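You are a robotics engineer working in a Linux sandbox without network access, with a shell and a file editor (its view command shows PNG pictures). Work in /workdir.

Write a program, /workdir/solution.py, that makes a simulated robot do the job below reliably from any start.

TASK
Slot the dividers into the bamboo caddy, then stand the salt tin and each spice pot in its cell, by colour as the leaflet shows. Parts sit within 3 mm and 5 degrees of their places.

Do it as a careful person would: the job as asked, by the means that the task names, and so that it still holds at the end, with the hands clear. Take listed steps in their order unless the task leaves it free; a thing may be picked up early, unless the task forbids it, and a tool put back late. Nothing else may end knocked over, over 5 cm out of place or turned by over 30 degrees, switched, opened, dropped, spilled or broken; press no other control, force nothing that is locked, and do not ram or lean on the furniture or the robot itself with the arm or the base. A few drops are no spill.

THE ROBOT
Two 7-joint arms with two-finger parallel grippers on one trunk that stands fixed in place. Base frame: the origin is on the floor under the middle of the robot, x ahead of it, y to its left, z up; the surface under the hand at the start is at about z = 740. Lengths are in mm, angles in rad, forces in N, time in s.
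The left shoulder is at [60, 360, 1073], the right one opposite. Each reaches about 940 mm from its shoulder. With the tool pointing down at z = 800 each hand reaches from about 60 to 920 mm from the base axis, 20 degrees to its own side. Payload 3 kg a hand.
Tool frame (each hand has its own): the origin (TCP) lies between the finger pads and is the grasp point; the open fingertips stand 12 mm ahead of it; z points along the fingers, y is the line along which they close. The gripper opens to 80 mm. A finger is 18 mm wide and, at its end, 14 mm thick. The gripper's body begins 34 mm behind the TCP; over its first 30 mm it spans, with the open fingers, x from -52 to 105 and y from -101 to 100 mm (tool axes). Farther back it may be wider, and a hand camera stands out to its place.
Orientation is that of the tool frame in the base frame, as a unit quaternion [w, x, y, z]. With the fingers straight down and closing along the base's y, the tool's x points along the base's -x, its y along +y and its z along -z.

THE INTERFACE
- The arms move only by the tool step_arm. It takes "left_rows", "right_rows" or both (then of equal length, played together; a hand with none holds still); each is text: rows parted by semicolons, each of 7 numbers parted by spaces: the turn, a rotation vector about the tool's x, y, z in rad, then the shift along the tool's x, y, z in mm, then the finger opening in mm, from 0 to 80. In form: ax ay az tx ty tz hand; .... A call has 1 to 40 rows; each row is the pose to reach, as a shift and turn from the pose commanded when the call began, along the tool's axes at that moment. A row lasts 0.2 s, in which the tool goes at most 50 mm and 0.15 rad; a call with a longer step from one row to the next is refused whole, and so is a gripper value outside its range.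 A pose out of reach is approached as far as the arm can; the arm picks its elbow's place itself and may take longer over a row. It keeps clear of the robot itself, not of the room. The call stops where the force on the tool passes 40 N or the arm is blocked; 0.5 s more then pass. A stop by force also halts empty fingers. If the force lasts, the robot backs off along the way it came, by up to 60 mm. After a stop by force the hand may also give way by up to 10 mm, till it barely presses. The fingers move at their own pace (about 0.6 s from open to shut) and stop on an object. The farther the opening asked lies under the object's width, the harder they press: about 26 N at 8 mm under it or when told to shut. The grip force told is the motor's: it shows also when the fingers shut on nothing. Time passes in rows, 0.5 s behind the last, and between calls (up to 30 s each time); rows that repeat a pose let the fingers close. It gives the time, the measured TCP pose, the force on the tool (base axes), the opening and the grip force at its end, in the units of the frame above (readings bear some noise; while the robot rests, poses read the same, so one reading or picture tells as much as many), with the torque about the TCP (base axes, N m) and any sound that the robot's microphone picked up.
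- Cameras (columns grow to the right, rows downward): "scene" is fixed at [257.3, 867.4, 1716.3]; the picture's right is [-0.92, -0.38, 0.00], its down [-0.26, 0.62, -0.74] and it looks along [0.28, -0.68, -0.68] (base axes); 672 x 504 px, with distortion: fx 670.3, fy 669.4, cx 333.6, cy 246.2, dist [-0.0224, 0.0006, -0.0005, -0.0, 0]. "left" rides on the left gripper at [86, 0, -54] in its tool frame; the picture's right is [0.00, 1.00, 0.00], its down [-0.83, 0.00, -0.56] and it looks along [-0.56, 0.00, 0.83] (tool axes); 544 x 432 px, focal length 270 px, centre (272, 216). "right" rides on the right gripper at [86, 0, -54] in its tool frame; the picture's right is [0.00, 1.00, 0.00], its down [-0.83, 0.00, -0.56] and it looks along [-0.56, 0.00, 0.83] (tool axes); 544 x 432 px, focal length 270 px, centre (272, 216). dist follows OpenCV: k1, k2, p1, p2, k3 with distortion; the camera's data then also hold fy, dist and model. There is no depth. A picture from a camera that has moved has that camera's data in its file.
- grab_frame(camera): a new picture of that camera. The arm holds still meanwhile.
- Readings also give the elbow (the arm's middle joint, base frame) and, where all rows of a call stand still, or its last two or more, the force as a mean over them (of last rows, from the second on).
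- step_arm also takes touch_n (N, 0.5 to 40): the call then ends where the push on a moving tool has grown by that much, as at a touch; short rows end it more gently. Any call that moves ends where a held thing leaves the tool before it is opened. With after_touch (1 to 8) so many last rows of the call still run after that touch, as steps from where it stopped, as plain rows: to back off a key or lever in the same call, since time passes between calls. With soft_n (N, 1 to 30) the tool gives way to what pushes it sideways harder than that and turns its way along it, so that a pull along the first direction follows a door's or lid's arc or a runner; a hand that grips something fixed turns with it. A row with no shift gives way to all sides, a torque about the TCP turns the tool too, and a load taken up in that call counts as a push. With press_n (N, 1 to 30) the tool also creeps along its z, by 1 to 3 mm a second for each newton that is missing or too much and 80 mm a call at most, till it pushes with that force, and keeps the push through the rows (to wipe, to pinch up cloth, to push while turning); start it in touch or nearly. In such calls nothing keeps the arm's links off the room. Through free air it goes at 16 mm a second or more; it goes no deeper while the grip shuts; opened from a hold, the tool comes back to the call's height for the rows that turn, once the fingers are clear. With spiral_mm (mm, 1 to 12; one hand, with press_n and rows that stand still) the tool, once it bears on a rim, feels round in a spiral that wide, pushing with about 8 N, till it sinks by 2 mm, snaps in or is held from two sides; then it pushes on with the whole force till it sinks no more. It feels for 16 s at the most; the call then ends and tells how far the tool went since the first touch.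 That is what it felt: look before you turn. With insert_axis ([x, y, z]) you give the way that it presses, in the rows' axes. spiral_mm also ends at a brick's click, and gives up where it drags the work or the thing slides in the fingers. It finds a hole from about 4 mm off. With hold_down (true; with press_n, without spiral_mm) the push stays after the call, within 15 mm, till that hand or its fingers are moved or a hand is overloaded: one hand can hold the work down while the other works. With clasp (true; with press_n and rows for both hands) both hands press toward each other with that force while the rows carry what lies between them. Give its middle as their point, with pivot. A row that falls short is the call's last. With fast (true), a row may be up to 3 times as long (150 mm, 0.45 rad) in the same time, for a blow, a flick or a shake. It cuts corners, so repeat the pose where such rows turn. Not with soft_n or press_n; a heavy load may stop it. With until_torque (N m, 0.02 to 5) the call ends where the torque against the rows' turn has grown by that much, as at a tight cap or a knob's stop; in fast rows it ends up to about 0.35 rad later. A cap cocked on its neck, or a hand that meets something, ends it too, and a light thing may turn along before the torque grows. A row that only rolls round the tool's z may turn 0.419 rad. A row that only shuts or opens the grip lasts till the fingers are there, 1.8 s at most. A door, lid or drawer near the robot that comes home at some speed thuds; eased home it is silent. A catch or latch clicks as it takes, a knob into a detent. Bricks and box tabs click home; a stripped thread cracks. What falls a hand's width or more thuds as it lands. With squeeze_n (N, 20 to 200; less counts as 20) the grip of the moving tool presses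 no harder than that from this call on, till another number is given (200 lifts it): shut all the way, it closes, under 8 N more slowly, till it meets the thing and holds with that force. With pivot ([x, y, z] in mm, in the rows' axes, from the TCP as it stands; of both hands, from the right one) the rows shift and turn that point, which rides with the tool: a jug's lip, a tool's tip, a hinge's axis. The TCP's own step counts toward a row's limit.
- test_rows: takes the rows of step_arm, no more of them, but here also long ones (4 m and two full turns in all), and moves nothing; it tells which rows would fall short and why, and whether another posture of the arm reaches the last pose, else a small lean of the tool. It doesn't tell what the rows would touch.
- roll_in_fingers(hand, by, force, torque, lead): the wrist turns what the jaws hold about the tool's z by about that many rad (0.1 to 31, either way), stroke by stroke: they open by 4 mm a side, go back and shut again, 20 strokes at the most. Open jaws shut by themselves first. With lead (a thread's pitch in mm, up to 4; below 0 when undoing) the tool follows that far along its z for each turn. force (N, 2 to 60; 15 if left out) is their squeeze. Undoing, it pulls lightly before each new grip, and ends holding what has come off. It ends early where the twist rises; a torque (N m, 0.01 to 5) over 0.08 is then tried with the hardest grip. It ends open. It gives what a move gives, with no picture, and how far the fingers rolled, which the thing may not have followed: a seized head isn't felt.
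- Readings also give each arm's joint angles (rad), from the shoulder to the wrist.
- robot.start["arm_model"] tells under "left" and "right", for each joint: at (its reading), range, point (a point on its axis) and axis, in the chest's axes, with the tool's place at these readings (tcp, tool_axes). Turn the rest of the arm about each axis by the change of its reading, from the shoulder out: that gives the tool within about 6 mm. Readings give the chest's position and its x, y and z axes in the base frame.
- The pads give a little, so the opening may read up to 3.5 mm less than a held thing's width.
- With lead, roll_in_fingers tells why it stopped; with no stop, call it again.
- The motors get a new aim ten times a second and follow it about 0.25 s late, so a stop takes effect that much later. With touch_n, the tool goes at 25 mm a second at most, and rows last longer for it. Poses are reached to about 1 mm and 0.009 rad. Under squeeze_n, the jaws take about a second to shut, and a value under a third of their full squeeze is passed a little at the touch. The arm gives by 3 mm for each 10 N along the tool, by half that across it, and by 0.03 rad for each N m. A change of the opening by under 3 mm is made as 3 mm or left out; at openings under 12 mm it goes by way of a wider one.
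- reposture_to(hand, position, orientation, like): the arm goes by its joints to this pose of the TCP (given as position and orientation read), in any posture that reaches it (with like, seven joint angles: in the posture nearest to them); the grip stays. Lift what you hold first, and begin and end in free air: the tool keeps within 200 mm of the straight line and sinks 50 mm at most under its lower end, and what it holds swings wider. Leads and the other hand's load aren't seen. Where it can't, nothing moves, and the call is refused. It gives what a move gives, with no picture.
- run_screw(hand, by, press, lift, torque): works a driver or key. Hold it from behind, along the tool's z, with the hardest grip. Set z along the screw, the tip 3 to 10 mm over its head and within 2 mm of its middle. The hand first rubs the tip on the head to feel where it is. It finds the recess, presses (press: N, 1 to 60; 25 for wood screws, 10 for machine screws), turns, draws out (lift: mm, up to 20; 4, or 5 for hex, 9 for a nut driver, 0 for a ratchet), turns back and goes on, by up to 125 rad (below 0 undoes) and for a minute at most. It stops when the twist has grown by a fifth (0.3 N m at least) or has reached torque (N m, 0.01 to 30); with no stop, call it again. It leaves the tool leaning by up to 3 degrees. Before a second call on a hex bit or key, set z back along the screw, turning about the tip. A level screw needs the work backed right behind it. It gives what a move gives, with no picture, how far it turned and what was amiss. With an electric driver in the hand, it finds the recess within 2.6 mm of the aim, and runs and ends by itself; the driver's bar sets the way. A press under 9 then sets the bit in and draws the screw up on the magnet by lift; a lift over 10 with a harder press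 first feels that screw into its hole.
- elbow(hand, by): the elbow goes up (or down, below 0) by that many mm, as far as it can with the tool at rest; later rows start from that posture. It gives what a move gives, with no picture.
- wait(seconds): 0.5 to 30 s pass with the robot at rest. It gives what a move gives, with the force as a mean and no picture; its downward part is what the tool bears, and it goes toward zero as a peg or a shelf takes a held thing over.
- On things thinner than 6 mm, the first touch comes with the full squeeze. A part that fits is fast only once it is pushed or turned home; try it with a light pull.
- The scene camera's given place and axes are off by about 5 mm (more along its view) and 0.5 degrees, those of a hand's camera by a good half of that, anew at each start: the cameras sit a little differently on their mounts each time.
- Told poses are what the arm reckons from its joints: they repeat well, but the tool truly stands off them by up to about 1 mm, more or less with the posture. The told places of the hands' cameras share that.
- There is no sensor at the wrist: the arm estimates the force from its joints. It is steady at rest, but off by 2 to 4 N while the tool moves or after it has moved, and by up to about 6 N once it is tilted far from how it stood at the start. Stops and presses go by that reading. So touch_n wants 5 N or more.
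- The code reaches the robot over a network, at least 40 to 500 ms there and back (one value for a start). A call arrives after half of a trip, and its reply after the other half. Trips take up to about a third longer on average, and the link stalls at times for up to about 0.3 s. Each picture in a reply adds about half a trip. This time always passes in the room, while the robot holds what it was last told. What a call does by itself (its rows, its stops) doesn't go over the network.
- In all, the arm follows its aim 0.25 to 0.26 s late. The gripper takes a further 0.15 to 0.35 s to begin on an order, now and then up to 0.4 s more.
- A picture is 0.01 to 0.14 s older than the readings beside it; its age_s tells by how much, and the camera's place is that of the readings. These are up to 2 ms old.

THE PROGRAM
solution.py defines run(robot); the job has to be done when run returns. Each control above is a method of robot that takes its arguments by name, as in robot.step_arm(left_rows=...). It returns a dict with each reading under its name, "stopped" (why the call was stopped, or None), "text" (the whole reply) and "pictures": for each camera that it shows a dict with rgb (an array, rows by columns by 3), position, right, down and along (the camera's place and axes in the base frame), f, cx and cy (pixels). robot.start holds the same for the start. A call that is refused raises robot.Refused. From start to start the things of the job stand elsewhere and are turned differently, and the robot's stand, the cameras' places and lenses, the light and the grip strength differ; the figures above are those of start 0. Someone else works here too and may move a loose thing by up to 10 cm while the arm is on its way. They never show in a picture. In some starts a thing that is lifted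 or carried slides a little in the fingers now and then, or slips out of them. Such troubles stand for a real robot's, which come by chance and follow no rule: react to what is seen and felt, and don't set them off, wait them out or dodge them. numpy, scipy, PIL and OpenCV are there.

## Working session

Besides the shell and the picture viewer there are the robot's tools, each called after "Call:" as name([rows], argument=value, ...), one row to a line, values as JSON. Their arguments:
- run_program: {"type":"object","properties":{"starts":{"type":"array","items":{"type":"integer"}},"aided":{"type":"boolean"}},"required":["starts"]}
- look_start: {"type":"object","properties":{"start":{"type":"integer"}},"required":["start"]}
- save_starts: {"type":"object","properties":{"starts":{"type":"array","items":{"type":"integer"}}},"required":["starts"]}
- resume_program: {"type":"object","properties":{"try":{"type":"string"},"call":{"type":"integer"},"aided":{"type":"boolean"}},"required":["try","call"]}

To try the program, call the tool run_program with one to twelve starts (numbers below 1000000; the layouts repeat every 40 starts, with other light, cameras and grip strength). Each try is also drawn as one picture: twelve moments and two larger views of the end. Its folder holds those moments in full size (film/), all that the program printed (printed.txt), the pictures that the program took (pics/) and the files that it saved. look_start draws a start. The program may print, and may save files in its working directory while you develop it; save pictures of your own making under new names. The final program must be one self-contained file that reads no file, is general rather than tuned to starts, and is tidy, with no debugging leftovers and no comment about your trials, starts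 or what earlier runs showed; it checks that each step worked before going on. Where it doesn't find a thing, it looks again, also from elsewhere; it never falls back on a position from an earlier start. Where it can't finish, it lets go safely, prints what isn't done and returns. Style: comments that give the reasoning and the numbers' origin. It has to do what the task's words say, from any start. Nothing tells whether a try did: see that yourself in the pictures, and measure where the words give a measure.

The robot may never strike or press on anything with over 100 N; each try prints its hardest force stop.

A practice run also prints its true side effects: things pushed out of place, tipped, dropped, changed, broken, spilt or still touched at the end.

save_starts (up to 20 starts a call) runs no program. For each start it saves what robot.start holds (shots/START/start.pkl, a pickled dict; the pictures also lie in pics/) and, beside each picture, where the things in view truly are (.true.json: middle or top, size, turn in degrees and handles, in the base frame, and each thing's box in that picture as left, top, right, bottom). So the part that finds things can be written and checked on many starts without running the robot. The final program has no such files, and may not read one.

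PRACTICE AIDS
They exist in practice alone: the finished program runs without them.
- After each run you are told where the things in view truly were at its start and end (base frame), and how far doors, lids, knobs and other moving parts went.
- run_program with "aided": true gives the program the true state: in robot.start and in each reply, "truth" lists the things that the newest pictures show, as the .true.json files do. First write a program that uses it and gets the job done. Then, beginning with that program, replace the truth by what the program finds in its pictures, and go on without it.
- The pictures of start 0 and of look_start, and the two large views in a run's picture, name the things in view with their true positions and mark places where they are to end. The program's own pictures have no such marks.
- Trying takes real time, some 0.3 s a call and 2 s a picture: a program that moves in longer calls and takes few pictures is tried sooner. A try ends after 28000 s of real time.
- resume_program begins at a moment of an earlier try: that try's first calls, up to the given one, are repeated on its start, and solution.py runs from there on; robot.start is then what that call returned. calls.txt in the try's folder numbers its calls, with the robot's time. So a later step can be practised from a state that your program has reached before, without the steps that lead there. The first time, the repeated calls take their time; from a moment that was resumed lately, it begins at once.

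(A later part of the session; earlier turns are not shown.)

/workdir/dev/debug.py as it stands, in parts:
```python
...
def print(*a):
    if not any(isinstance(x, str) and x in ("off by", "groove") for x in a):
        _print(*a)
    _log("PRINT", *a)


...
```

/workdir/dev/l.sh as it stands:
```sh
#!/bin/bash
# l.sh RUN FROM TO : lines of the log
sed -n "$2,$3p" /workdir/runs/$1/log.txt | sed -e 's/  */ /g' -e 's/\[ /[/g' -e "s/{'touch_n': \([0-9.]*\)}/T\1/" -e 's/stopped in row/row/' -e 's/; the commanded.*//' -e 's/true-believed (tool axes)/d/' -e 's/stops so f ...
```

```bash
cd /workdir && cat parts/10_geometry.py parts/20_parts.py
```

```text
import collections
import functools
import itertools

import cv2
import numpy as np
from scipy.ndimage import gaussian_filter1d
from scipy.optimize import linear_sum_assignment
from scipy.spatial import ConvexHull
from scipy.spatial.transform import Rotation

TABLE_Z = 740.0      # the work surface, from the robot's description
HANDS = ("left", "right")


# ----------------------------------------------------------------------------
# Poses (4 x 4 matrices) and shapes
# ----------------------------------------------------------------------------

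def pose(shift=(0, 0, 0), turn=(0, 0, 0)):
    """A pose from a shift and a rotation vector."""
    matrix = np.eye(4)
    matrix[:3, :3] = cv2.Rodrigues(np.array(turn, float))[0]
    matrix[:3, 3] = shift
    return matrix


def on_table(x, y, yaw=0.0):
    return pose((x, y, TABLE_Z), (0, 0, yaw))


def inverse(matrix):
    return np.linalg.inv(matrix)


def apply(matrix, points):
    return np.asarray(points, float) @ matrix[:3, :3].T + matrix[:3, 3]


def twist(matrix):
    """Shift and rotation vector of a pose, as six numbers."""
    return np.r_[matrix[:3, 3], Rotation.from_matrix(matrix[:3, :3]).as_rotvec()]


def shifted(matrix, shift):
    """The same pose, moved along the base axes."""
    return pose(shift) @ matrix


def at_height(matrix, z):
    return shifted(matrix, (0, 0, z - matrix[2, 3]))


def yaw_of(matrix):
    return np.arctan2(matrix[1, 0], matrix[0, 0])


def lean_of(matrix):
    """The angle between a pose's z axis and the vertical."""
    return np.arccos(np.clip(matrix[2, 2], -1, 1))


def wrap(angle):
    return (angle + np.pi) % (2 * np.pi) - np.pi


def unit(vectors):
    return vectors / np.maximum(np.linalg.norm(vectors, axis=-1, keepdims=True), 1e-9)


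def box(xs, ys, zs):
    return np.array(list(itertools.product(xs, ys, zs)), float)


def lathe(profile, sides=48):
    """The corners of a body of revolution; the profile lists (radius, height)."""
    angles = np.arange(sides) * 2 * np.pi / sides
    return np.array([(r * np.cos(a), r * np.sin(a), z) for r, z in profile for a in angles])


def rounded_box(length, width, radius, levels):
    """The corners of an upright box with round edges; the levels list (inset, height)."""
    return np.array([(sx * (length / 2 - radius + (radius - inset) * np.cos(a)),
                      sy * (width / 2 - radius + (radius - inset) * np.sin(a)), z)
                     for inset, z in levels for sx in (-1, 1) for sy in (-1, 1)
                     for a in np.linspace(0, np.pi / 2, 5)])


def plank(x0, x1, z0, z1, half, lead_ins=()):
    """An upright board along x. The lead-ins name corners (x, z) that are chamfered."""
    outline = []
    for x, z in itertools.product((x0, x1), (z0, z1)):
        if (x, z) in lead_ins:
            outline += [(x + LEAD_IN * np.sign(x0 + x1 - 2 * x), z), (x, z + LEAD_IN * np.sign(z0 + z1 - 2 * z))]
        else:
            outline.append((x, z))
    return np.array([(x, y, z) for x, z in outline for y in (-half, half)], float)


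class Shape:
    """A rigid thing made of convex pieces, with points along its edges to fit pictures to."""

    def __init__(self, pieces, spacing=4.0):
        hulls = [ConvexHull(piece) for piece in pieces]
        self.pieces, self.corners = pieces, np.vstack(pieces)
        self.planes = [np.unique(hull.equations.round(6), axis=0) for hull in hulls]
        self.centre = (self.corners.min(0) + self.corners.max(0)) / 2
        self.size = np.ptp(self.corners, axis=0)
        self.radius = np.linalg.norm(self.corners - self.centre, axis=1).max()
        rows = []
        for index, hull in enumerate(hulls):
            edges = np.array(list(self._edge_points(hull, spacing)))
            # Where two pieces meet there is a seam or a hollow corner, and no clean edge.
            for other, planes in enumerate(self.planes):
                if other != index:
                    edges = edges[(edges[:, 0] @ planes[:, :3].T + planes[:, 3]).max(1) > 0.05]
            rows.append(edges)
        self.points, self.tangents, self.face_a, self.face_b = np.vstack(rows).transpose(1, 0, 2)
        self.sharp = (self.face_a * self.face_b).sum(1) < 0.3
        self.faint = False       # whether the edges inside its outline often fail to show

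    @staticmethod
    def _edge_points(hull, spacing):
        for face, neighbours in enumerate(hull.neighbors):
            for corner, other in enumerate(neighbours):
                a, b = hull.equations[face, :3], hull.equations[other, :3]
                if other > face and a @ b < 0.9999:
                    start, end = hull.points[np.delete(hull.simplices[face], corner)]
                    count = max(1, round(np.linalg.norm(end - start) / spacing))
                    for k in range(count):
                        yield start + (end - start) * (k + 0.5) / count, unit(end - start), a, b

    def hides(self, eye, points, margin):
        """Which points this shape, grown by the margin, hides from the eye (all in its frame)."""
        rays = points - eye
        along = np.clip(rays @ (self.centre - eye) / (rays * rays).sum(1), 0, 1)
        near = np.linalg.norm(eye + along[:, None] * rays - self.centre, axis=1) < self.radius + margin + 1
        hidden = np.zeros(len(points), bool)
        if near.any():
            for planes in self.planes:
                height = planes[:, :3] @ eye + planes[:, 3] - margin
                rate = rays[near] @ planes[:, :3].T
                cross = -height / np.where(np.abs(rate) < 1e-9, 1e-9, rate)
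                enter = np.where(rate < -1e-9, cross, 0).max(1)
                hidden[near] |= enter < np.where(rate < -1e-9, 1, np.minimum(cross, 1)).min(1)
        return hidden

    def gap(self, points):
        """A lower bound of each point's distance from the shape (in its frame); below 0 inside."""
        return np.min([(points @ planes[:, :3].T + planes[:, 3]).max(1) for planes in self.planes], axis=0)


# ----------------------------------------------------------------------------
# The parts. All sizes were measured from close pictures; each part's origin
# lies in the middle of its underside, with x along its length.
# ----------------------------------------------------------------------------

SLOT = 7.0           # width of grooves and notches; the dividers are 6 thick
LEAD_IN = 1.5        # chamfer at the mouths of the slots and at the dividers' lower corners
FLOOR, RIM = 6.0, 46.0     # of the caddy, over its underside
HOLDER_FLOOR = 8.0


def caddy_pieces():
    """Outer walls 6 thick, lined with 4 mm boards that leave the grooves open between them.

    Seen from the front (the side with the plate and three grooves), x runs right and y back.
    """
    pieces = [box((-121, 121), (-61, 61), (0, FLOOR))]
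    pieces += [box((-127, 127), (s * 61, s * 67), (0, RIM)) for s in (-1, 1)]
    pieces += [box((s * 121, s * 127), (-61, 61), (0, RIM)) for s in (-1, 1)]
    for yaw, offset, half, grooves in ((0, 59, 121, (-60, 60)), (0, -59, 121, (-60, 0, 60)),
                                       (np.pi / 2, 119, 57, (0,)), (np.pi / 2, -119, 57, (0,))):
        ends = [-half] + [groove + s * SLOT / 2 for groove in grooves for s in (-1, 1)] + [half]
        for x0, x1 in zip(ends[::2], ends[1::2]):
            liner = plank(x0, x1, FLOOR, RIM, 2, [(x, RIM) for x in (x0, x1) if abs(x) != half])
            pieces.append(apply(pose(turn=(0, 0, yaw)) @ pose((0, offset, 0)), liner))
    return pieces


def divider_pieces(length, lower_notches=(), upper_notches=()):
    """A board 6 thick and 40 high, with notches to half its height at the given x."""
    pieces = []
    for z0, z1, edge, notches in ((0, 20, 0, lower_notches), (20, 40, 40, upper_notches)):
        ends = [-length / 2] + [notch + s * SLOT / 2 for notch in notches for s in (-1, 1)] + [length / 2]
        for x0, x1 in zip(ends[::2], ends[1::2]):
            if x1 > x0:
                pieces.append(plank(x0, x1, z0, z1, 3, [(x, edge) for x in (x0, x1) if edge == 0 or abs(x) < length / 2]))
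    return pieces


def finger_pieces(opening):
    """The pads, and the shanks that slant outward from them, in the tool's frame."""
    pad = box((-9, 9), (0, 14), (-6, 12))
    shank = np.vstack([box((-9, 9), (6, 14), (-6,)), box((-11, 11), (14, 27), (-24, -45))])
    return [(piece + (0, opening / 2, 0)) * (1, s, 1) for s in (-1, 1) for piece in (pad, shank)]


@functools.cache
def fingers_shape(opening):
    return Shape(finger_pieces(opening), 30)


@functools.cache
def hand_shape(opening):
    """All of the gripper: fingers, body, the block on its back, camera with its stay, wrist."""
    return Shape(finger_pieces(opening) + [
        box((-30, 30), (-101, 101), (-34, -115)), box((-52, -30), (-19, 19), (-43, -85)),
        np.vstack([box((72, 110), (-16, 16), (-56, -72)), box((84, 98), (-16, 16), (-42,)), box((30,), (-8, 8), (-98,))]),
        lathe([(60, -115), (60, -270)], 8)], 8)


class Kind:
    """A sort of part: its exact shape, a plain one for keeping clear of it, and how to hold it."""

    def __init__(self, pieces, hull=None, turns=(0, np.pi), spacing=4.0,
                 width=6.0, tip_depth=22.0, grip_spots=(0,), grip_line=0.0):
        self.shape = Shape(pieces, spacing)
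        corners = self.shape.corners
        self.hull = Shape(hull or [box(*zip(corners.min(0), corners.max(0)))], 8)
        self.height = self.shape.size[2]
        self.turns = turns                 # the turns about z that leave it the same
        self.width = width                 # between the fingers
        self.tip_depth = tip_depth         # how far the fingertips reach down from its top
        self.grip_spots = grip_spots       # at which x the fingers may take it,
        self.grip_line = grip_line         # and at which y


CADDY_WALLS = [box(xs, ys, (0, RIM)) for s in (-1, 1)
               for xs, ys in (((-127, 127), (s * 57, s * 67)), ((s * 117, s * 127), (-57, 57)))]
CADDY = Kind(caddy_pieces(), caddy_pieces()[:1] + CADDY_WALLS, width=10, grip_spots=(-30, 30, -90, 90), grip_line=-62)
# The grip spots keep the fingers off the upper notches, and inside the cells once the divider is home.
LONG = Kind(divider_pieces(241, upper_notches=(-60, 0, 60)), spacing=2.5, grip_spots=(-15, 15, -30, 30, -45, 45, -76, 76))
CROSS = Kind(divider_pieces(121, lower_notches=(0,)), spacing=2.5, grip_spots=(-22, 22, -32, 32))
SHORT = Kind(divider_pieces(63.5, lower_notches=(28.75,)), turns=(0,), spacing=2.0, grip_spots=(-1, -7, 5))   # +x end: a tab
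DIVIDERS = (LONG, CROSS, SHORT)
# A pot is held by its cap, 18 high: between the bodies of pots in their cells no finger fits.
POT_PROFILES = ([(23, 0), (25, 2), (25, 58), (18.5, 68)], [(19, 68), (19, 86)])
POT = Kind([lathe(profile) for profile in POT_PROFILES], [lathe(profile, 16) for profile in POT_PROFILES],
           turns=tuple(np.radians(range(0, 360, 15))), width=38, tip_depth=16)
POT.shape.faint = True
TIN = Kind([rounded_box(108, 48, 4, [(2, 0), (0, 2), (0, 72)]),
            rounded_box(109, 49, 5, [(0.5, 72), (0, 73), (0, 80), (2, 82)])]
           + [box((-50, 50), (s * 24, s * 24.2), (2, 29)) for s in (-1, 1)],         # its teal bands
           width=49, tip_depth=26, grip_spots=(0, -15, 15))

# The leaflet is a sheet of 420 x 300 that leans back by 30 degrees on a foot 193 deep;
# its origin is under the middle of its lower edge.
SHEET = pose((0, 0, 5), (-np.pi / 6, 0, 0))
SHEET_CORNERS = apply(SHEET, box((-210, 210), (0, 1), (0, 300)))
LEAFLET = Kind([SHEET_CORNERS], [np.vstack([SHEET_CORNERS, box((-210, 210), (0, 193), (0,))])], turns=(0,), spacing=8)


TABLE = Shape([box((0, 1200), (-900, 900), (TABLE_Z - 200, TABLE_Z))], 400)
```

```bash
cd /workdir && cat > dev/t14.py <<'E'
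import re,glob,sys
for f in sorted(glob.glob('runs/%s_*/log.txt'%sys.argv[1])):
    state={'l':0,'r':0}; step=''; out=[]
    for line in open(f):
        if line[0].isupper() and not line.startswith('PRINT'): step=line.split()[0]
        m=re.match(r'\s+#(\d+) t\S+ ([lr]) .*?\]\s+(?:\{.*\} )?\[([^\]]*)\] w.*q\[([^\]]*)\]',line)
        if m:
            q=[float(x) for x in m[4].split()]
            w=max(abs(q[0]),abs(q[2]))>1.5
            if w!=state[m[2]]:
                out.append(f"   #{m[1]} {m[2]} {step} {'WOUND' if w else 'ok'} [{m[3]}] q {q}")
            state[m[2]]=w
    print(f); print('\n'.join(out))
E
python dev/t14.py 020 | cut -c1-130 | grep -v start30 | head -90
```

```text
runs/020_start0/log.txt
   #32 r POST_WATCHER WOUND [500.5, 6.7, 901.6] q [-1.1, -0.8, 2.1, 2.4, 0.7, -0.1, 0.5]
   #55 r GRASP ok [349.8, -430.1, 1060.0] q [-0.6, -0.9, 0.3, 2.8, 0.3, 1.2, -0.5]
runs/020_start10/log.txt
   #32 r POST_WATCHER WOUND [505.8, 64.2, 901.6] q [-1.4, -0.7, 2.2, 2.4, 0.2, -0.2, 0.6]
   #53 r GRASP ok [349.4, -429.6, 1059.3] q [-0.5, -0.8, 0.2, 2.8, 0.2, 1.2, -0.4]
runs/020_start11/log.txt
   #32 r POST_WATCHER WOUND [547.7, -21.6, 901.3] q [-1.3, -0.8, 2.1, 2.4, 0.5, -0.1, 0.7]
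   #55 r GRASP ok [349.3, -429.6, 1059.3] q [-0.5, -0.8, 0.3, 2.8, 0.2, 1.2, -0.4]
   #131 r POST_WATCHER WOUND [675.3, -244.7, 901.4] q [2.0, -1.2, -1.9, 2.1, -0.7, 0.5, -1.0]
   #165 r RECOVER ok [599.9, -41.4, 1060.3] q [0.6, 0.2, -0.1, 1.8, 0.0, 1.1, 0.1]
runs/020_start12/log.txt
   #32 r POST_WATCHER WOUND [539.8, -15.2, 902.2] q [-1.5, -0.6, 2.2, 2.4, 0.3, -0.3, 0.5]
   #54 r GRASP ok [349.6, -430.0, 1060.2] q [-0.6, -0.9, 0.3, 2.8, 0.2, 1.2, -0.5]
runs/020_start13/log.txt
   #32 r POST_WATCHER WOUND [564.5, -27.9, 901.4] q [-1.5, -0.6, 2.2, 2.4, 0.2, -0.3, 0.6]
   #53 r GRASP ok [349.5, -429.8, 1059.2] q [-0.5, -0.8, 0.3, 2.8, 0.2, 1.2, -0.4]
   #135 r POST_WATCHER WOUND [698.4, -210.0, 901.0] q [2.1, -1.3, -1.9, 2.0, -0.7, 0.6, -1.0]
   #160 r GRASP ok [349.5, -430.5, 1058.1] q [0.5, -1.0, -0.7, 2.8, -0.6, 1.3, 0.3]
   #209 r GRASP WOUND [476.3, -165.7, 874.1] q [2.4, -0.2, -2.0, 2.6, -0.3, 0.3, -0.5]
   #216 r PUT ok [807.2, -93.2, 941.8] q [0.6, 1.0, -0.6, 1.0, 0.7, 1.2, -1.3]
runs/020_start14/log.txt
   #32 r POST_WATCHER WOUND [530.1, 137.1, 901.7] q [-1.3, -1.0, 2.1, 2.0, 0.3, 0.3, 1.1]
   #54 r GRASP ok [350.4, -429.8, 1059.4] q [-0.4, -0.8, 0.1, 2.8, 0.1, 1.2, -0.3]
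   #41 r POST_WATCHER WOUND [609.0, 204.3, 900.9] q [-1.6, -1.3, 2.1, 1.2, 0.3, 0.9, 1.4]
   #46 r PUT ok [350.6, -430.7, 1059.0] q [-0.4, -0.8, 0.1, 2.8, 0.1, 1.2, -0.3]
   #49 r POST_WATCHER WOUND [607.2, 204.0, 901.1] q [-1.6, -1.2, 2.1, 1.2, 0.2, 0.9, 1.4]
   #54 r PUT ok [351.5, -429.3, 1062.4] q [-0.3, -0.8, 0.1, 2.8, 0.1, 1.2, -0.3]
   #57 r POST_WATCHER WOUND [607.6, 203.4, 898.8] q [-1.6, -1.2, 2.2, 1.2, 0.1, 0.9, 1.5]
   #62 r PUT ok [346.5, -428.6, 1062.4] q [-0.5, -0.8, 0.2, 2.8, 0.2, 1.2, -0.4]
   #65 r POST_WATCHER WOUND [606.3, 204.8, 902.7] q [-1.6, -1.3, 2.0, 1.2, 0.4, 0.9, 1.4]
   #70 r PUT ok [348.0, -428.9, 1058.9] q [-0.4, -0.8, 0.2, 2.8, 0.2, 1.2, -0.4]
   #73 r POST_WATCHER WOUND [607.9, 203.3, 899.0] q [-1.6, -1.3, 2.1, 1.2, 0.3, 0.9, 1.4]
   #78 r PUT ok [351.7, -430.3, 1059.5] q [-0.4, -0.8, 0.2, 2.8, 0.1, 1.2, -0.4]
   #81 r POST_WATCHER WOUND [607.9, 203.6, 901.2] q [-1.6, -1.3, 2.1, 1.2, 0.2, 0.9, 1.4]
   #86 r PUT ok [353.2, -430.9, 1060.7] q [-0.4, -0.8, 0.1, 2.8, 0.1, 1.1, -0.3]
   #89 r POST_WATCHER WOUND [609.1, 203.4, 900.9] q [-1.6, -1.2, 2.1, 1.2, 0.2, 0.9, 1.4]
   #94 r PUT ok [349.9, -430.5, 1059.8] q [-0.3, -0.8, 0.1, 2.8, 0.1, 1.1, -0.3]
   #97 r POST_WATCHER WOUND [608.0, 204.1, 902.3] q [-1.6, -1.2, 2.2, 1.2, 0.1, 0.9, 1.5]
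   #106 r LOOK_AGAIN ok [349.2, -430.0, 1060.4] q [-0.2, -0.8, -0.1, 2.8, -0.1, 1.1, -0.2]
runs/020_start38/log.txt
   #32 r POST_WATCHER WOUND [572.9, 132.4, 901.5] q [-1.5, -0.9, 2.2, 2.0, 0.1, 0.1, 1.0]
   #61 r GRASP ok [350.1, -429.4, 1058.9] q [-0.4, -0.8, 0.1, 2.8, 0.1, 1.2, -0.3]
runs/020_start4/log.txt
   #32 r POST_WATCHER WOUND [474.7, -10.7, 901.0] q [-1.1, -0.8, 2.0, 2.5, 0.7, -0.1, 0.5]
   #56 r GRASP ok [350.0, -429.5, 1059.4] q [-0.6, -0.8, 0.3, 2.8, 0.2, 1.2, -0.5]
   #173 l GRASP WOUND [350.3, 431.4, 1058.7] q [2.2, 1.0, -2.5, 2.8, 0.5, 1.3, -0.7]
   #174 r GRASP WOUND [488.6, 46.2, 873.0] q [1.7, 0.7, -1.0, 2.0, 0.8, 0.9, -0.5]
   #182 r PUT ok [717.1, -12.6, 928.9] q [1.0, 0.9, -0.8, 1.3, 0.6, 1.2, -1.4]
   #220 r GRASP WOUND [429.0, -156.8, 874.4] q [2.0, 0.1, -1.4, 2.7, 0.3, 0.5, -1.0]
   #223 r GRASP ok [427.1, -155.5, 820.9] q [1.5, 0.3, -0.9, 2.6, 0.7, 0.4, -1.2]
   #227 r GRASP WOUND [426.6, -154.4, 945.8] q [2.6, 0.4, -2.0, 2.6, 0.5, 0.8, -1.1]
   #252 r RECOVER ok [599.9, 26.7, 1060.5] q [0.7, 0.4, -0.0, 1.6, 0.0, 1.2, 0.0]
runs/020_start6/log.txt
   #32 r POST_WATCHER WOUND [472.8, 2.5, 901.5] q [-1.1, -0.8, 2.0, 2.5, 0.7, -0.1, 0.5]
   #55 r GRASP ok [350.3, -430.0, 1059.4] q [-0.6, -0.9, 0.3, 2.8, 0.3, 1.2, -0.5]
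runs/020_start7/log.txt
   #32 r POST_WATCHER WOUND [495.3, 8.9, 900.9] q [-1.1, -0.8, 2.1, 2.4, 0.6, -0.1, 0.6]
   #56 r GRASP ok [349.6, -429.9, 1060.4] q [-0.5, -0.8, 0.3, 2.8, 0.2, 1.2, -0.4]
   #157 r POST_WATCHER WOUND [679.1, -208.3, 901.1] q [2.1, -1.1, -1.9, 1.9, -0.4, 0.7, -1.4]
   #177 r GRASP ok [350.3, -429.7, 1059.5] q [0.3, -0.9, -0.5, 2.8, -0.4, 1.2, 0.2]
   #178 l GRASP WOUND [490.8, -28.4, 874.7] q [1.6, 0.6, -0.9, 2.1, 0.7, 0.8, 0.1]
   #181 l GRASP ok [490.8, -29.0, 807.8] q [1.5, 0.7, -0.8, 2.0, 0.8, 0.7, 0.0]
   #184 l GRASP WOUND [491.0, -28.5, 930.3] q [1.7, 0.5, -1.0, 2.1, 0.6, 0.9, 0.2]
   #185 l PUT ok [737.5, 12.3, 929.3] q [0.9, 0.9, -0.6, 1.1, 0.5, 1.2, -1.1]
   #203 l LOOK_AGAIN WOUND [494.5, -93.9, 1006.0] q [1.6, 0.4, -0.9, 1.8, 0.4, 1.1, 0.1]
   #205 l LOOK_AGAIN ok [559.8, -70.2, 1006.7] q [1.2, 0.5, -0.6, 1.7, 0.3, 1.1, -1.5]
   #268 r LOOK_AGAIN WOUND [558.0, -295.2, 1008.6] q [1.9, 0.3, -1.8, 2.3, 0.3, 0.9, 0.1]
   #284 r RECOVER ok [599.6, 25.8, 1060.3] q [0.7, 0.4, -0.0, 1.6, 0.0, 1.2, 0.0]
runs/020_start9/log.txt
   #32 r POST_WATCHER WOUND [444.3, 25.5, 901.1] q [-1.0, -0.8, 2.0, 2.5, 0.7, -0.1, 0.6]
   #53 r GRASP ok [349.8, -430.2, 1060.3] q [-0.5, -0.8, 0.3, 2.8, 0.2, 1.2, -0.4]
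```

```bash
cd /workdir && grep -h "test_rows" runs/020_start0/log.txt | head -2 | cut -c1-200; n=$(grep -n -m1 "met something" runs/020_start14/log.txt | cut -d: -f1); W=190 dev/l.sh 020_start14 $((n-14)) $((n+75)) | grep -v "fit pot\|fit tin\|fit leaf" | sed 's/ q\[[^]]*\]//'
```

```text
  #33 test_rows every row is in reach
  #66 test_rows every row is in reach
 #59 PIC 22 left 
 fit cross walnut pics[22] S1.00 n96 moved [0. -0.11 0. ] [0. -0. -0.02] err [1.01 0.37 0.17] dyaw -0.6 
 #60 t117.8 l n2 last[-0 -0 0 0 0 0 0] [733.4, 349.3, 777.8] w 6.1 F [0.4, -0.5, 0.5] 
 #61 t120.2 l n9 last[-0 -0 0 0.023 0.202 -114 0] [733.7, 349.2, 891.7] w 6.1 F [0.9, -1.4, -0.4] 
PUT left
 #62 t122.2 l n6 last[0.001 -0.003 0.549 26.7 -180 -0.258 0] [780.6, 173.4, 891.6] w 4.9 F [1.4, -0.2, -0.4] 
 #63 PIC 23 left held cross divider: d [-10.99 -0.81 53.7 ] tilt 45
 fit caddy wood pics[23] S0.94 n407 moved [0.01 0.27 -0.23] [-0.04 0.02 -0.05] err [0.43 0.35 0.77] dyaw -0.1 
SLOT left 
POST_WATCHER left 
 #64 t127.2 r n18 last[-0.533 -0.658 -1.29 -355 402 158 80] [704.7, -27.4, 901.7] w 80.2 F [-1.0, -2.1, -1.2] 
 #65 test_rows every row is in reach
 #66 t128.4 l n2 last[-0 -0.049 0.001 0.36 -0.123 -0.001 0] [780.3, 173.7, 891.8] w 4.6 F [0.2, 0.1, -2.5] 
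 #67 t131.4 l n12 last[-0 -0 -0 2.87 -0.07 56.7 0] T7.0 [781.0, 172.5, 846.3] w 4.6 F [1.2, -1.2, -1.8] STOP row 12 (left hand) touch
PRINT Trying again: the left cross divider has met something over the rim.
RECOVER
 #68 t133.1 l n5 last[0 0 -0 -2.47 0.37 -49.7 0] [780.1, 173.6, 896.1] w 4.6 F [0.3, -1.5, -2.5] 
 #69 PIC 24 left held cross divider: d [4.86 -0.56 40.42] tilt 28
 fit caddy wood pics[24] S0.86 n362 moved [-0.41 -2.38 -0.12] [-0.02 0.04 0.6 ] err [1.14 0.08 0.65] dyaw -0.5 
PUT left
 #70 t137.8 r n18 last[0.533 0.658 1.29 219 263 -443 80] [349.1, -429.0, 1061.3] w 80.2 F [-0.6, 1.1, -1.8] 
 #71 t138.8 l n2 last[0.006 0.049 0.003 0.619 0.622 4.32 0] [779.9, 174.1, 892.2] w 4.6 F [0.5, -0.7, -1.1] 
 #72 PIC 25 left held cross divider: d [5.19 0. 40.43] tilt 25
 fit caddy wood pics[25] S0.93 n407 moved [-0.43 -2.34 -0.05] [-0.02 0.01 0.58] err [1.18 0.11 0.73] dyaw -0.5 
SLOT left 
POST_WATCHER left 
 #73 t143.8 r n18 last[-0.534 -0.657 -1.29 -353 403 158 80] [701.7, -26.8, 901.4] w 80.2 F [-0.5, -0.9, -0.9] 
 #74 test_rows every row is in reach
 #75 t145.0 l n2 last[-0 -0.049 -0.01 3.63 0.659 -0.003 0] [776.7, 175.6, 891.6] w 4.6 F [0.9, -0.3, -2.1] 
 #76 t148.1 l n12 last[-0 0 -0 2.84 -0.082 56.6 0] T7.0 [776.9, 174.7, 836.1] w 4.6 F [2.7, -1.3, 1.6] 
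WATCH left
 #77 PIC 26 left held cross divider: d [10.53 -0.08 33.02] tilt 19
 fit caddy wood pics[26] S0.91 n262 moved [-1.22 -7.89 -0.04] [-0.01 0.06 1.35] err [0.51 0.33 0.7 ] dyaw -0.2 
 #78 PIC 27 right 
 fit caddy wood pics[27] S0.79 n504 moved [0.19 -0.96 -0.1 ] [-0. -0.05 0.01] err [-0.46 0.27 0.6 ] dyaw -0.2 
 fit caddy None pics[27] S0.78 n502 moved [0.19 -0.96 -0.1 ] [-0. -0.05 0.01] err [-0.46 0.27 0.6 ] dyaw -0.2 
 fit caddy wood pics[27] S0.64 n411 moved [0.38 -1.01 -0.14] [-0.02 -0.09 0.02] err [0.13 6.06 0.57] dyaw -0.2 
 fit caddy None pics[27] S0.64 n411 moved [0.37 -1. -0.14] [-0.02 -0.08 0.02] err [0.13 6.06 0.57] dyaw -0.2 
 fit caddy wood pics[27] S0.61 n394 moved [0.87 -0.98 -0.05] [-0.11 -0.09 -0.02] err [-1.15 -6.36 0.63] dyaw -0.2 
 fit caddy None pics[27] S0.64 n408 moved [-1.56 -0.99 -0.06] [-0.09 -0.07 0.01] err [-0.92 -3.96 0.63] dyaw -0.2 
 fit cross walnut pics[27] S0.33 n59 moved [1.24 -0. 2.96] [0. -0.31 -0. ] err [9.78 -1.2 36.51] dyaw -0.6 
 fit cross None pics[27] S0.27 n49 moved [0.65 -0. 0.66] [0. 1.99 0. ] err [10.1 -1.24 34.22] dyaw -0.6 
 fit cross walnut pics[27] S0.31 n55 moved [-5.67 -0. 2.75] [-0. -0.23 0. ] err [2.98 -0.29 35.98] dyaw -0.6 
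 fit cross None pics[27] S0.36 n65 moved [2.3 -0. 6.54] [-0. -4.41 0. ] err [9.24 -1.13 40.02] dyaw -0.6 
 fit cross walnut pics[27] S0.47 n83 moved [-7.9 0. -16.66] [-0. 0.02 -0. ] err [1.77 -0.15 16.49] dyaw -0.6 
 fit cross None pics[27] S0.37 n61 moved [-0.44 0. 9.32] [-0. -10.07 -0. ] err [4.48 -0.49 42.32] dyaw -0.6 
PRINT Trying again: the left cross divider cannot be made out in the fingers.
RECOVER
 #79 t151.8 l n6 last[-0 0 -0 -3.06 0.089 -60.9 0] [776.9, 175.0, 896.4] w 4.6 F [1.1, -1.2, -1.7] 
 #80 PIC 28 left held cross divider: d [10.35 -0.37 33.4 ] tilt 19
 fit caddy wood pics[28] S0.75 n258 moved [-0.11 -0.23 0.04] [0.01 0.01 0.02] err [1.29 0.45 0.74] dyaw -0.2 
 fit caddy None pics[28] S0.75 n259 moved [-0.1 -0.23 0.05] [0.01 0.01 0.02] err [1.29 0.45 0.75] dyaw -0.2 
 fit caddy wood pics[28] S0.75 n259 moved [5.9 -0.23 0.05] [0.01 0.01 0.02] err [1.29 0.45 0.75] dyaw -0.2 
 fit caddy None pics[28] S0.75 n259 moved [5.9 -0.23 0.05] [0.01 0.01 0.02] err [1.29 0.45 0.75] dyaw -0.2 
 fit caddy wood pics[28] S0.75 n259 moved [-6.11 -0.23 0.04] [0.01 0.01 0.01] err [1.29 0.45 0.74] dyaw -0.2 
 fit caddy None pics[28] S0.52 n179 moved [3.88 0.08 -0.28] [-0.02 0. 0.02] err [0.53 -9.51 0.39] dyaw -0.2 
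LOOK_AGAIN 
 #81 t156.9 r n18 last[0.534 0.657 1.29 218 262 -442 80] [350.1, -428.7, 1060.8] w 80.2 F [0.8, 0.4, -0.7] 
 #82 t158.6 l n5 last[-0.004 0.05 -0.228 42.5 -10.2 -112 0] [727.8, 172.3, 1006.2] w 4.6 F [0.0, -0.1, -1.9] 
 #83 PIC 29 left held cross divider: d [9.9 -0.29 34.08] tilt 16
 #84 t162.3 l n14 last[0 0 1.57 -49.5 48.8 0 0] [772.4, 225.4, 1005.7] w 4.6 F [-0.1, -1.5, -1.1] 
 #85 PIC 30 left held cross divider: d [9.08 -0.45 33.19] tilt 17
 fit caddy wood pics[29, 30] S0.87 n931 moved [-0.33 -0.29 0.01] [0.03 0. -0.09] err [1.25 0.68 0.71] dyaw -0.3 
 fit cross walnut pics[29, 30] S0.89 n192 moved [-0.13 1.46 -0.11] [0.03 0. -0.09] err [1.49 1.84 -0.04] dyaw -0.5 
 fit short walnut pics[29, 30] S0.93 n150 moved [-0.16 1.46 -0.04] [0.01 0. 0.26] err [2.16 1.78 -0.01] dyaw -0.2 
PUT left
 #86 t166.6 l n12 last[-0.003 0.001 -1.36 -45.4 -8.4 114 0] [768.5, 179.1, 891.6] w 4.6 F [-0.1, 0.0, -0.9] 
 #87 PIC 31 left held cross divider: d [8.59 -0.6 35.01] tilt 18
 fit caddy wood pics[31] S0.82 n380 moved [0.14 0.14 -0.09] [-0.01 -0. 0.05] err [1.38 0.53 0.62] dyaw -0.2 
 fit caddy None pics[31] S0.82 n381 moved [0.14 0.14 -0.09] [-0.01 0. 0.05] err [1.37 0.53 0.62] dyaw -0.2 
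 fit caddy wood pics[31] S0.82 n380 moved [6.14 0.14 -0.09] [-0.01 -0. 0.05] err [1.38 0.53 0.62] dyaw -0.2 
 fit caddy None pics[31] S0.82 n380 moved [6.14 0.14 -0.09] [-0.01 -0. 0.05] err [1.38 0.53 0.62] dyaw -0.2 
 fit caddy wood pics[31] S0.82 n381 moved [-5.86 0.14 -0.09] [-0.01 0. 0.05] err [1.38 0.53 0.62] dyaw -0.2 
 fit caddy None pics[31] S0.66 n300 moved [0.36 0.1 -0.01] [-0.03 0.01 0.04] err [0.66 -5.65 0.68] dyaw -0.2 
SLOT left 
POST_WATCHER left 
 #88 t172.0 r n18 last[-0.537 -0.656 -1.3 -345 405 158 80] [695.3, -25.2, 901.5] w 80.2 F [-0.8, -1.2, -1.7] 
 #89 test_rows every row is in reach
 #90 t173.2 l n2 last[-0 -0.049 -0.001 0.603 -0.263 -0.001 0] [767.5, 178.5, 891.9] w 4.6 F [1.1, -0.2, -1.1] 
```

```bash
cd /workdir && cat parts/30_vision.py
```

```text
# ----------------------------------------------------------------------------
# Pictures
# ----------------------------------------------------------------------------

def ramp(values, zero, one):
    return np.clip((values - zero) / (one - zero), 0, 1)


# Each colour as soft bounds on hue (degrees), saturation and brightness, all taken after
# dividing by the grey of the table, which removes a camera's colour cast and exposure.
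def hue_band(h, low, high, soft=1.5):
    return ramp(h, low - soft, low + soft) * ramp(h, high + soft, high - soft)


COLOURS = {
    "red": lambda h, s, v: hue_band(h, -15, 13) * ramp(s, 0.4, 0.55) * ramp(v, 0.3, 0.45),
    "orange": lambda h, s, v: hue_band(h, 14, 30.5) * ramp(s, 0.58, 0.72) * ramp(v, 0.55, 0.8),
    "yellow": lambda h, s, v: hue_band(h, 40.5, 62) * ramp(s, 0.55, 0.7),
    "green": lambda h, s, v: hue_band(h, 75, 140) * ramp(s, 0.22, 0.35),
    "blue": lambda h, s, v: hue_band(h, 205, 245) * ramp(s, 0.28, 0.42),
    "teal": lambda h, s, v: hue_band(h, 160, 203) * ramp(s, 0.25, 0.4),
    "black": lambda h, s, v: ramp(v, 0.62, 0.46) * ramp(s * np.minimum(v * 4, 1), 0.42, 0.3),
    "white": lambda h, s, v: ramp(v, 1.05, 1.25) * ramp(s, 0.28, 0.18),
    "pale": lambda h, s, v: ramp(v, 1.12, 1.32) * ramp(s, 0.24, 0.15),
    "table": lambda h, s, v: ramp(v, 0.5, 0.6) * ramp(v, 1.3, 1.2) * ramp(s, 0.2, 0.13),
    "wood": lambda h, s, v: hue_band(h, 10, 62) * ramp(s, 0.25, 0.4),
    "bamboo": lambda h, s, v: hue_band(h, 29.5, 42) * ramp(s, 0.33, 0.47),
    "walnut": lambda h, s, v: hue_band(h, 5, 31) * ramp(s, 0.3, 0.44) * ramp(s * v, 0.85, 0.7),
}


class Camera:
    """What is known of a camera beyond what its pictures tell: its true seat and its grey."""

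    def __init__(self, told_seat=None):
        self.told_seat = told_seat    # hand cameras: the told pose in the tool's frame
        self.error = np.eye(4)        # the true pose in the frame of the told one
        self.grey = None


class Picture:
    def __init__(self, data, camera, opening=None):
        self.data, self.camera = data, camera
        self.told = told_pose(data)
        self.rgb = np.asarray(data["rgb"], np.float32)
        self.tool = self.told @ inverse(camera.told_seat)
        self.blockers = [(fingers_shape(round(opening)), self.tool)]
        camera.grey = self._table_grey()
        self.hsv = cv2.cvtColor(cv2.GaussianBlur(self.rgb, (0, 0), 0.7) / camera.grey, cv2.COLOR_RGB2HSV)
        self.hsv[..., 0] = (self.hsv[..., 0] + 40) % 360 - 40     # keeps the reds in one piece
        self._masks = {}

    @property
    def eye(self):
        return self.told @ self.camera.error

    def project(self, points):
        """Pixels of points in the base frame, and whether they fall into the picture."""
        local = apply(inverse(self.eye), points)
        plane = local[..., :2] / np.maximum(local[..., 2:], 1)
        pixels = plane * self.data["f"] + (self.data["cx"] - 0.5, self.data["cy"] - 0.5)
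        inside = (local[..., 2] > 10) & (pixels > 3).all(-1) & (pixels < np.array(self.rgb.shape[1::-1]) - 4).all(-1)
        return pixels, inside

    def _table_grey(self):
        """The colour of the table: the most common tint among the nearly grey spots on it."""
        grid = box(np.arange(330, 900, 6), np.arange(-450, 520, 6), [TABLE_Z])
        pixels, inside = self.project(grid)
        for shape, place in self.blockers:
            inside[inside] = ~shape.hides(apply(inverse(place), self.eye[:3, 3]), apply(inverse(place), grid[inside]), 5)
        spots = sample(cv2.blur(self.rgb, (3, 3)), pixels[inside]) + 1 if inside.any() else np.ones((0, 3))
        tint = spots / spots.mean(1, keepdims=True)
        known = self.camera.grey
        guess = np.array([1.04, 1.0, 0.96]) if known is None else known / known.mean()
        for width in (0.16, 0.07, 0.05)[known is not None:]:
            close = (np.abs(tint - guess).max(1) < width) & (spots.mean(1) > 45)
            if close.sum() < 150:
                return np.float32(guess * 130) if known is None else known
            guess = np.median(tint[close], axis=0)
        return np.float32(guess * np.median(spots[close].mean(1)))

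    def mask(self, colour):
        if colour not in self._masks:
            self._masks[colour] = np.float32(COLOURS[colour](*np.moveaxis(self.hsv, 2, 0)))
        return self._masks[colour]

    def uncovered(self, others):
        """A map of the pixels that neither the fingers nor the given (shape, pose) pairs cover."""
        free = np.ones(self.rgb.shape[:2], np.float32)
        for margin, group in ((14, self.blockers), (2, others)):
            for shape, place in group:
                for piece in shape.pieces:
                    corners = apply(place, piece)
                    corners = corners[apply(inverse(self.eye), corners)[:, 2] > 5]
                    if len(corners):
                        outline = cv2.convexHull(np.int32(np.round(np.clip(self.project(corners)[0], -9000, 9000))))
                        cv2.fillConvexPoly(free, outline, 0)
                        cv2.polylines(free, [outline], True, 0, 2 * margin)
        return free

    def edges(self, shape, place, others):
        """The shape's edge points that should show here: points, pixels, outward normals
        in the picture, and whether each lies on the outline."""
        eye = apply(inverse(place), self.eye[:3, 3])
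        rays = unit(eye - shape.points)
        a, b = (rays * shape.face_a).sum(1), (rays * shape.face_b).sum(1)
        outline = (a > 0) != (b > 0)
        keep = np.flatnonzero(outline | (shape.sharp & (a > 0) & (b > 0)))
        keep = keep[self.project(apply(place, shape.points[keep]))[1]]
        keep = keep[~shape.hides(eye, shape.points[keep], -0.15)]
        for other, where in others + self.blockers:
            into = inverse(where) @ place
            keep = keep[~other.hides(apply(into, eye), apply(into, shape.points[keep]), 2.0)]
        points = shape.points[keep]
        pixels = self.project(apply(place, points))[0]
        along = unit(self.project(apply(place, points + 0.1 * shape.tangents[keep]))[0] - pixels)
        normals = along[:, ::-1] * (1, -1)
        beside = points + unit(shape.face_a + shape.face_b)[keep]
        outward = self.project(apply(place, beside))[0] - pixels
        normals *= np.where((normals * outward).sum(1) < 0, -1, 1)[:, None]
        return points, pixels, normals, outline[keep] & ~shape.hides(eye, eye + 4 * (beside - eye), -0.15)

    def colour_steps(self, pixels, normals, reach, colour):
        """How far along each normal the colour ends, and how clearly (0 to 1)."""
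        steps = np.arange(-reach - 4, reach + 4.5)
        profile = sample(self.mask(colour), pixels[:, None] + steps[:, None] * normals[:, None])
        drop = -gaussian_filter1d(profile, 1.5, axis=1, order=1, mode="nearest") * 3.8
        offsets, heights = best_peaks(drop, steps, reach)
        return offsets, ramp(heights, 0.25, 0.7)

    def contrast_steps(self, pixels, normals, reach):
        """The same for any change of colour or brightness, to a fraction of a pixel."""
        steps = np.arange(-reach - 3, reach + 3.25, 0.5)
        line = pixels[:, None] + steps[:, None] * normals[:, None]
        side = (normals[:, ::-1] * (1, -1))[:, None]
        profile = sum(sample(self.rgb, line + k * side) for k in (-1.2, 0, 1.2)) / 3
        slope = gaussian_filter1d(profile, 1.6, axis=1, order=1, mode="nearest") * 2
        offsets, heights = best_peaks(np.linalg.norm(slope, axis=2), steps, reach)
        return offsets, ramp(heights, 3, 12)      # grey levels a pixel; the grain gives about 2


def told_pose(data):
    matrix = pose(data["position"])
    matrix[:3, :3] = Rotation.from_matrix(np.array([data["right"], data["down"], data["along"]]).T).as_matrix()
    return matrix


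def sample(image, pixels):
    """The image's values at pixels of any array shape, interpolated."""
    flat = np.float32(pixels).reshape(-1, 2)
    rows = np.pad(flat, ((0, 1024 - len(flat) % 1024), (0, 0))).reshape(-1, 1024, 2)
    values = cv2.remap(image, rows, None, cv2.INTER_LINEAR, borderMode=cv2.BORDER_REPLICATE)
    return values.reshape(-1, *image.shape[2:])[:len(flat)].reshape(*pixels.shape[:-1], *image.shape[2:])


def best_peaks(curves, steps, reach):
    """Place and height of each curve's best peak within reach; near ones are preferred."""
    left, middle, right = curves[:, :-2], curves[:, 1:-1], curves[:, 2:]
    at = steps[1:-1]
    merit = middle * ((middle >= left) & (middle > right) & (np.abs(at) <= reach)) * np.exp(-(at / reach) ** 2)
    rows, best = np.arange(len(curves)), merit.argmax(1)
    a, b, c = left[rows, best], middle[rows, best], right[rows, best]
    part = np.clip(0.5 * (a - c) / np.minimum(a - 2 * b + c, -1e-6), -0.5, 0.5)
    return at[best] + part * (steps[1] - steps[0]), b * (merit[rows, best] > 0)


# Spreads (mm, rad) of a pose about its first guess, along and about x, y, z.
STANDING = (30, 30, 0.4, 0.002, 0.002, 0.3)
ARM_SLACK = np.array([0.4, 0.4, 0.4, 0.001, 0.001, 0.001])     # the told pose against the true one
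SEAT_SPREAD = np.array([3, 3, 3, 0.006, 0.006, 0.006])        # a hand camera on its mount


class Fit:
    """A fitted pose, with how many edge points were found there out of how many should show."""

    def __init__(self, place, count, expected):
        self.place, self.count, self.expected = place, count, expected
        self.support = count / max(expected, 1)


def fit(shape, colour, guess, pictures, others=(), spread=STANDING, frame=None, doubt=6.0, calibrate=False):
    """Fit a shape's pose to the edges in pictures, beginning at a guess that is off by about doubt mm.

    The first rounds follow the outline of the shape's colour, which cannot be mistaken from
    afar; the last ones follow the exact edges. The spread holds in the given frame (else the
    shape's own). Each picture's pose has some slack, and with calibrate the camera's seat is
    fitted too.
    """
    frame = guess if frame is None else frame
    inside_frame = inverse(frame) @ guess
    camera, seat = pictures[0].camera, pictures[0].camera.error
    slack = ARM_SLACK * (1 if len(pictures) > 1 else 1e-3)
    weights = np.concatenate([spread, SEAT_SPREAD * (1 if calibrate else 1e-4), np.tile(slack, len(pictures))]) ** -2.0
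    state = np.zeros((len(pictures) + 2, 6))
    told = [picture.told for picture in pictures]
    rounds = [(doubt * k, True) for k in (1.5, 1, 0.6, 0.4) if doubt * k > 1.2] + [(0, False)] * 4
    for number, (wide, by_colour) in enumerate(rounds):
        moved = frame @ pose(state[0, :3], state[0, 3:])
        place = moved @ inside_frame
        blocks, terms = [], []
        for index, picture in enumerate(pictures):
            points, pixels, normals, outline = picture.edges(shape, place, list(others))
            if by_colour and colour:
                points, pixels, normals, outline = points[outline], pixels[outline], normals[outline], outline[outline]
            if len(points) == 0:
                continue
            local = apply(inverse(picture.eye) @ place, points)
            zoom = picture.data["f"] / np.median(local[:, 2])        # pixels a millimetre
            reach = np.ceil(np.clip(wide * zoom, 3, 40))
            if by_colour and colour:
                offsets, clear = picture.colour_steps(pixels, normals, reach, colour)
            else:
                reach = 2 if number >= len(rounds) - 2 else reach
                offsets, clear = picture.contrast_steps(pixels, normals, reach)
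            # How the pixel moves along its normal as the point moves in the camera's frame.
            pull = np.c_[normals, -(normals * local[:, :2]).sum(1) / local[:, 2]] * picture.data["f"] / local[:, 2:]
            in_frame = pull @ (inverse(picture.eye) @ moved)[:3, :3]
            block = np.zeros((len(points), len(state), 6))
            block[:, 0] = np.c_[in_frame, np.cross(apply(inside_frame, points), in_frame)]
            block[:, 1] = block[:, index + 2] = -np.c_[pull, np.cross(local, pull)]
            blocks.append(block.reshape(len(points), -1))
            # An edge counts as found within a pixel, or from close by within half a millimetre.
            terms.append(np.broadcast_arrays(offsets, clear, reach / 4, max(1, zoom / 2), outline | (not shape.faint)))
        if not blocks:
            result = Fit(guess, 0, 0)
            break
        jacobian = np.vstack(blocks)
        errors, clarity, scales, limits, judged = np.hstack(terms)
        step = np.zeros(state.size)
        for _ in range(4):
            # Neighbouring points share their errors, so each counts as if twice as noisy.
            trust = clarity / (1 + ((errors - jacobian @ step) / scales) ** 2) ** 1.5 / (2 * scales) ** 2
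            normal = (jacobian.T * trust) @ jacobian + np.diag(weights)
            step = np.linalg.solve(normal, jacobian.T @ (trust * errors) - weights * state.ravel())
        state += step.reshape(state.shape)
        camera.error = seat @ pose(state[1, :3], state[1, 3:])
        for picture, original, shift in zip(pictures, told, state[2:]):
            picture.told = original @ pose(shift[:3], shift[3:])
        found = (np.abs(errors - jacobian @ step) < limits) & (clarity > 0.1)
        result = Fit(frame @ pose(state[0, :3], state[0, 3:]) @ inside_frame, int(found @ judged), int(judged.sum()))
    for picture, original in zip(pictures, told):
        picture.told = original
    if not calibrate:
        camera.error = seat
    return result
```

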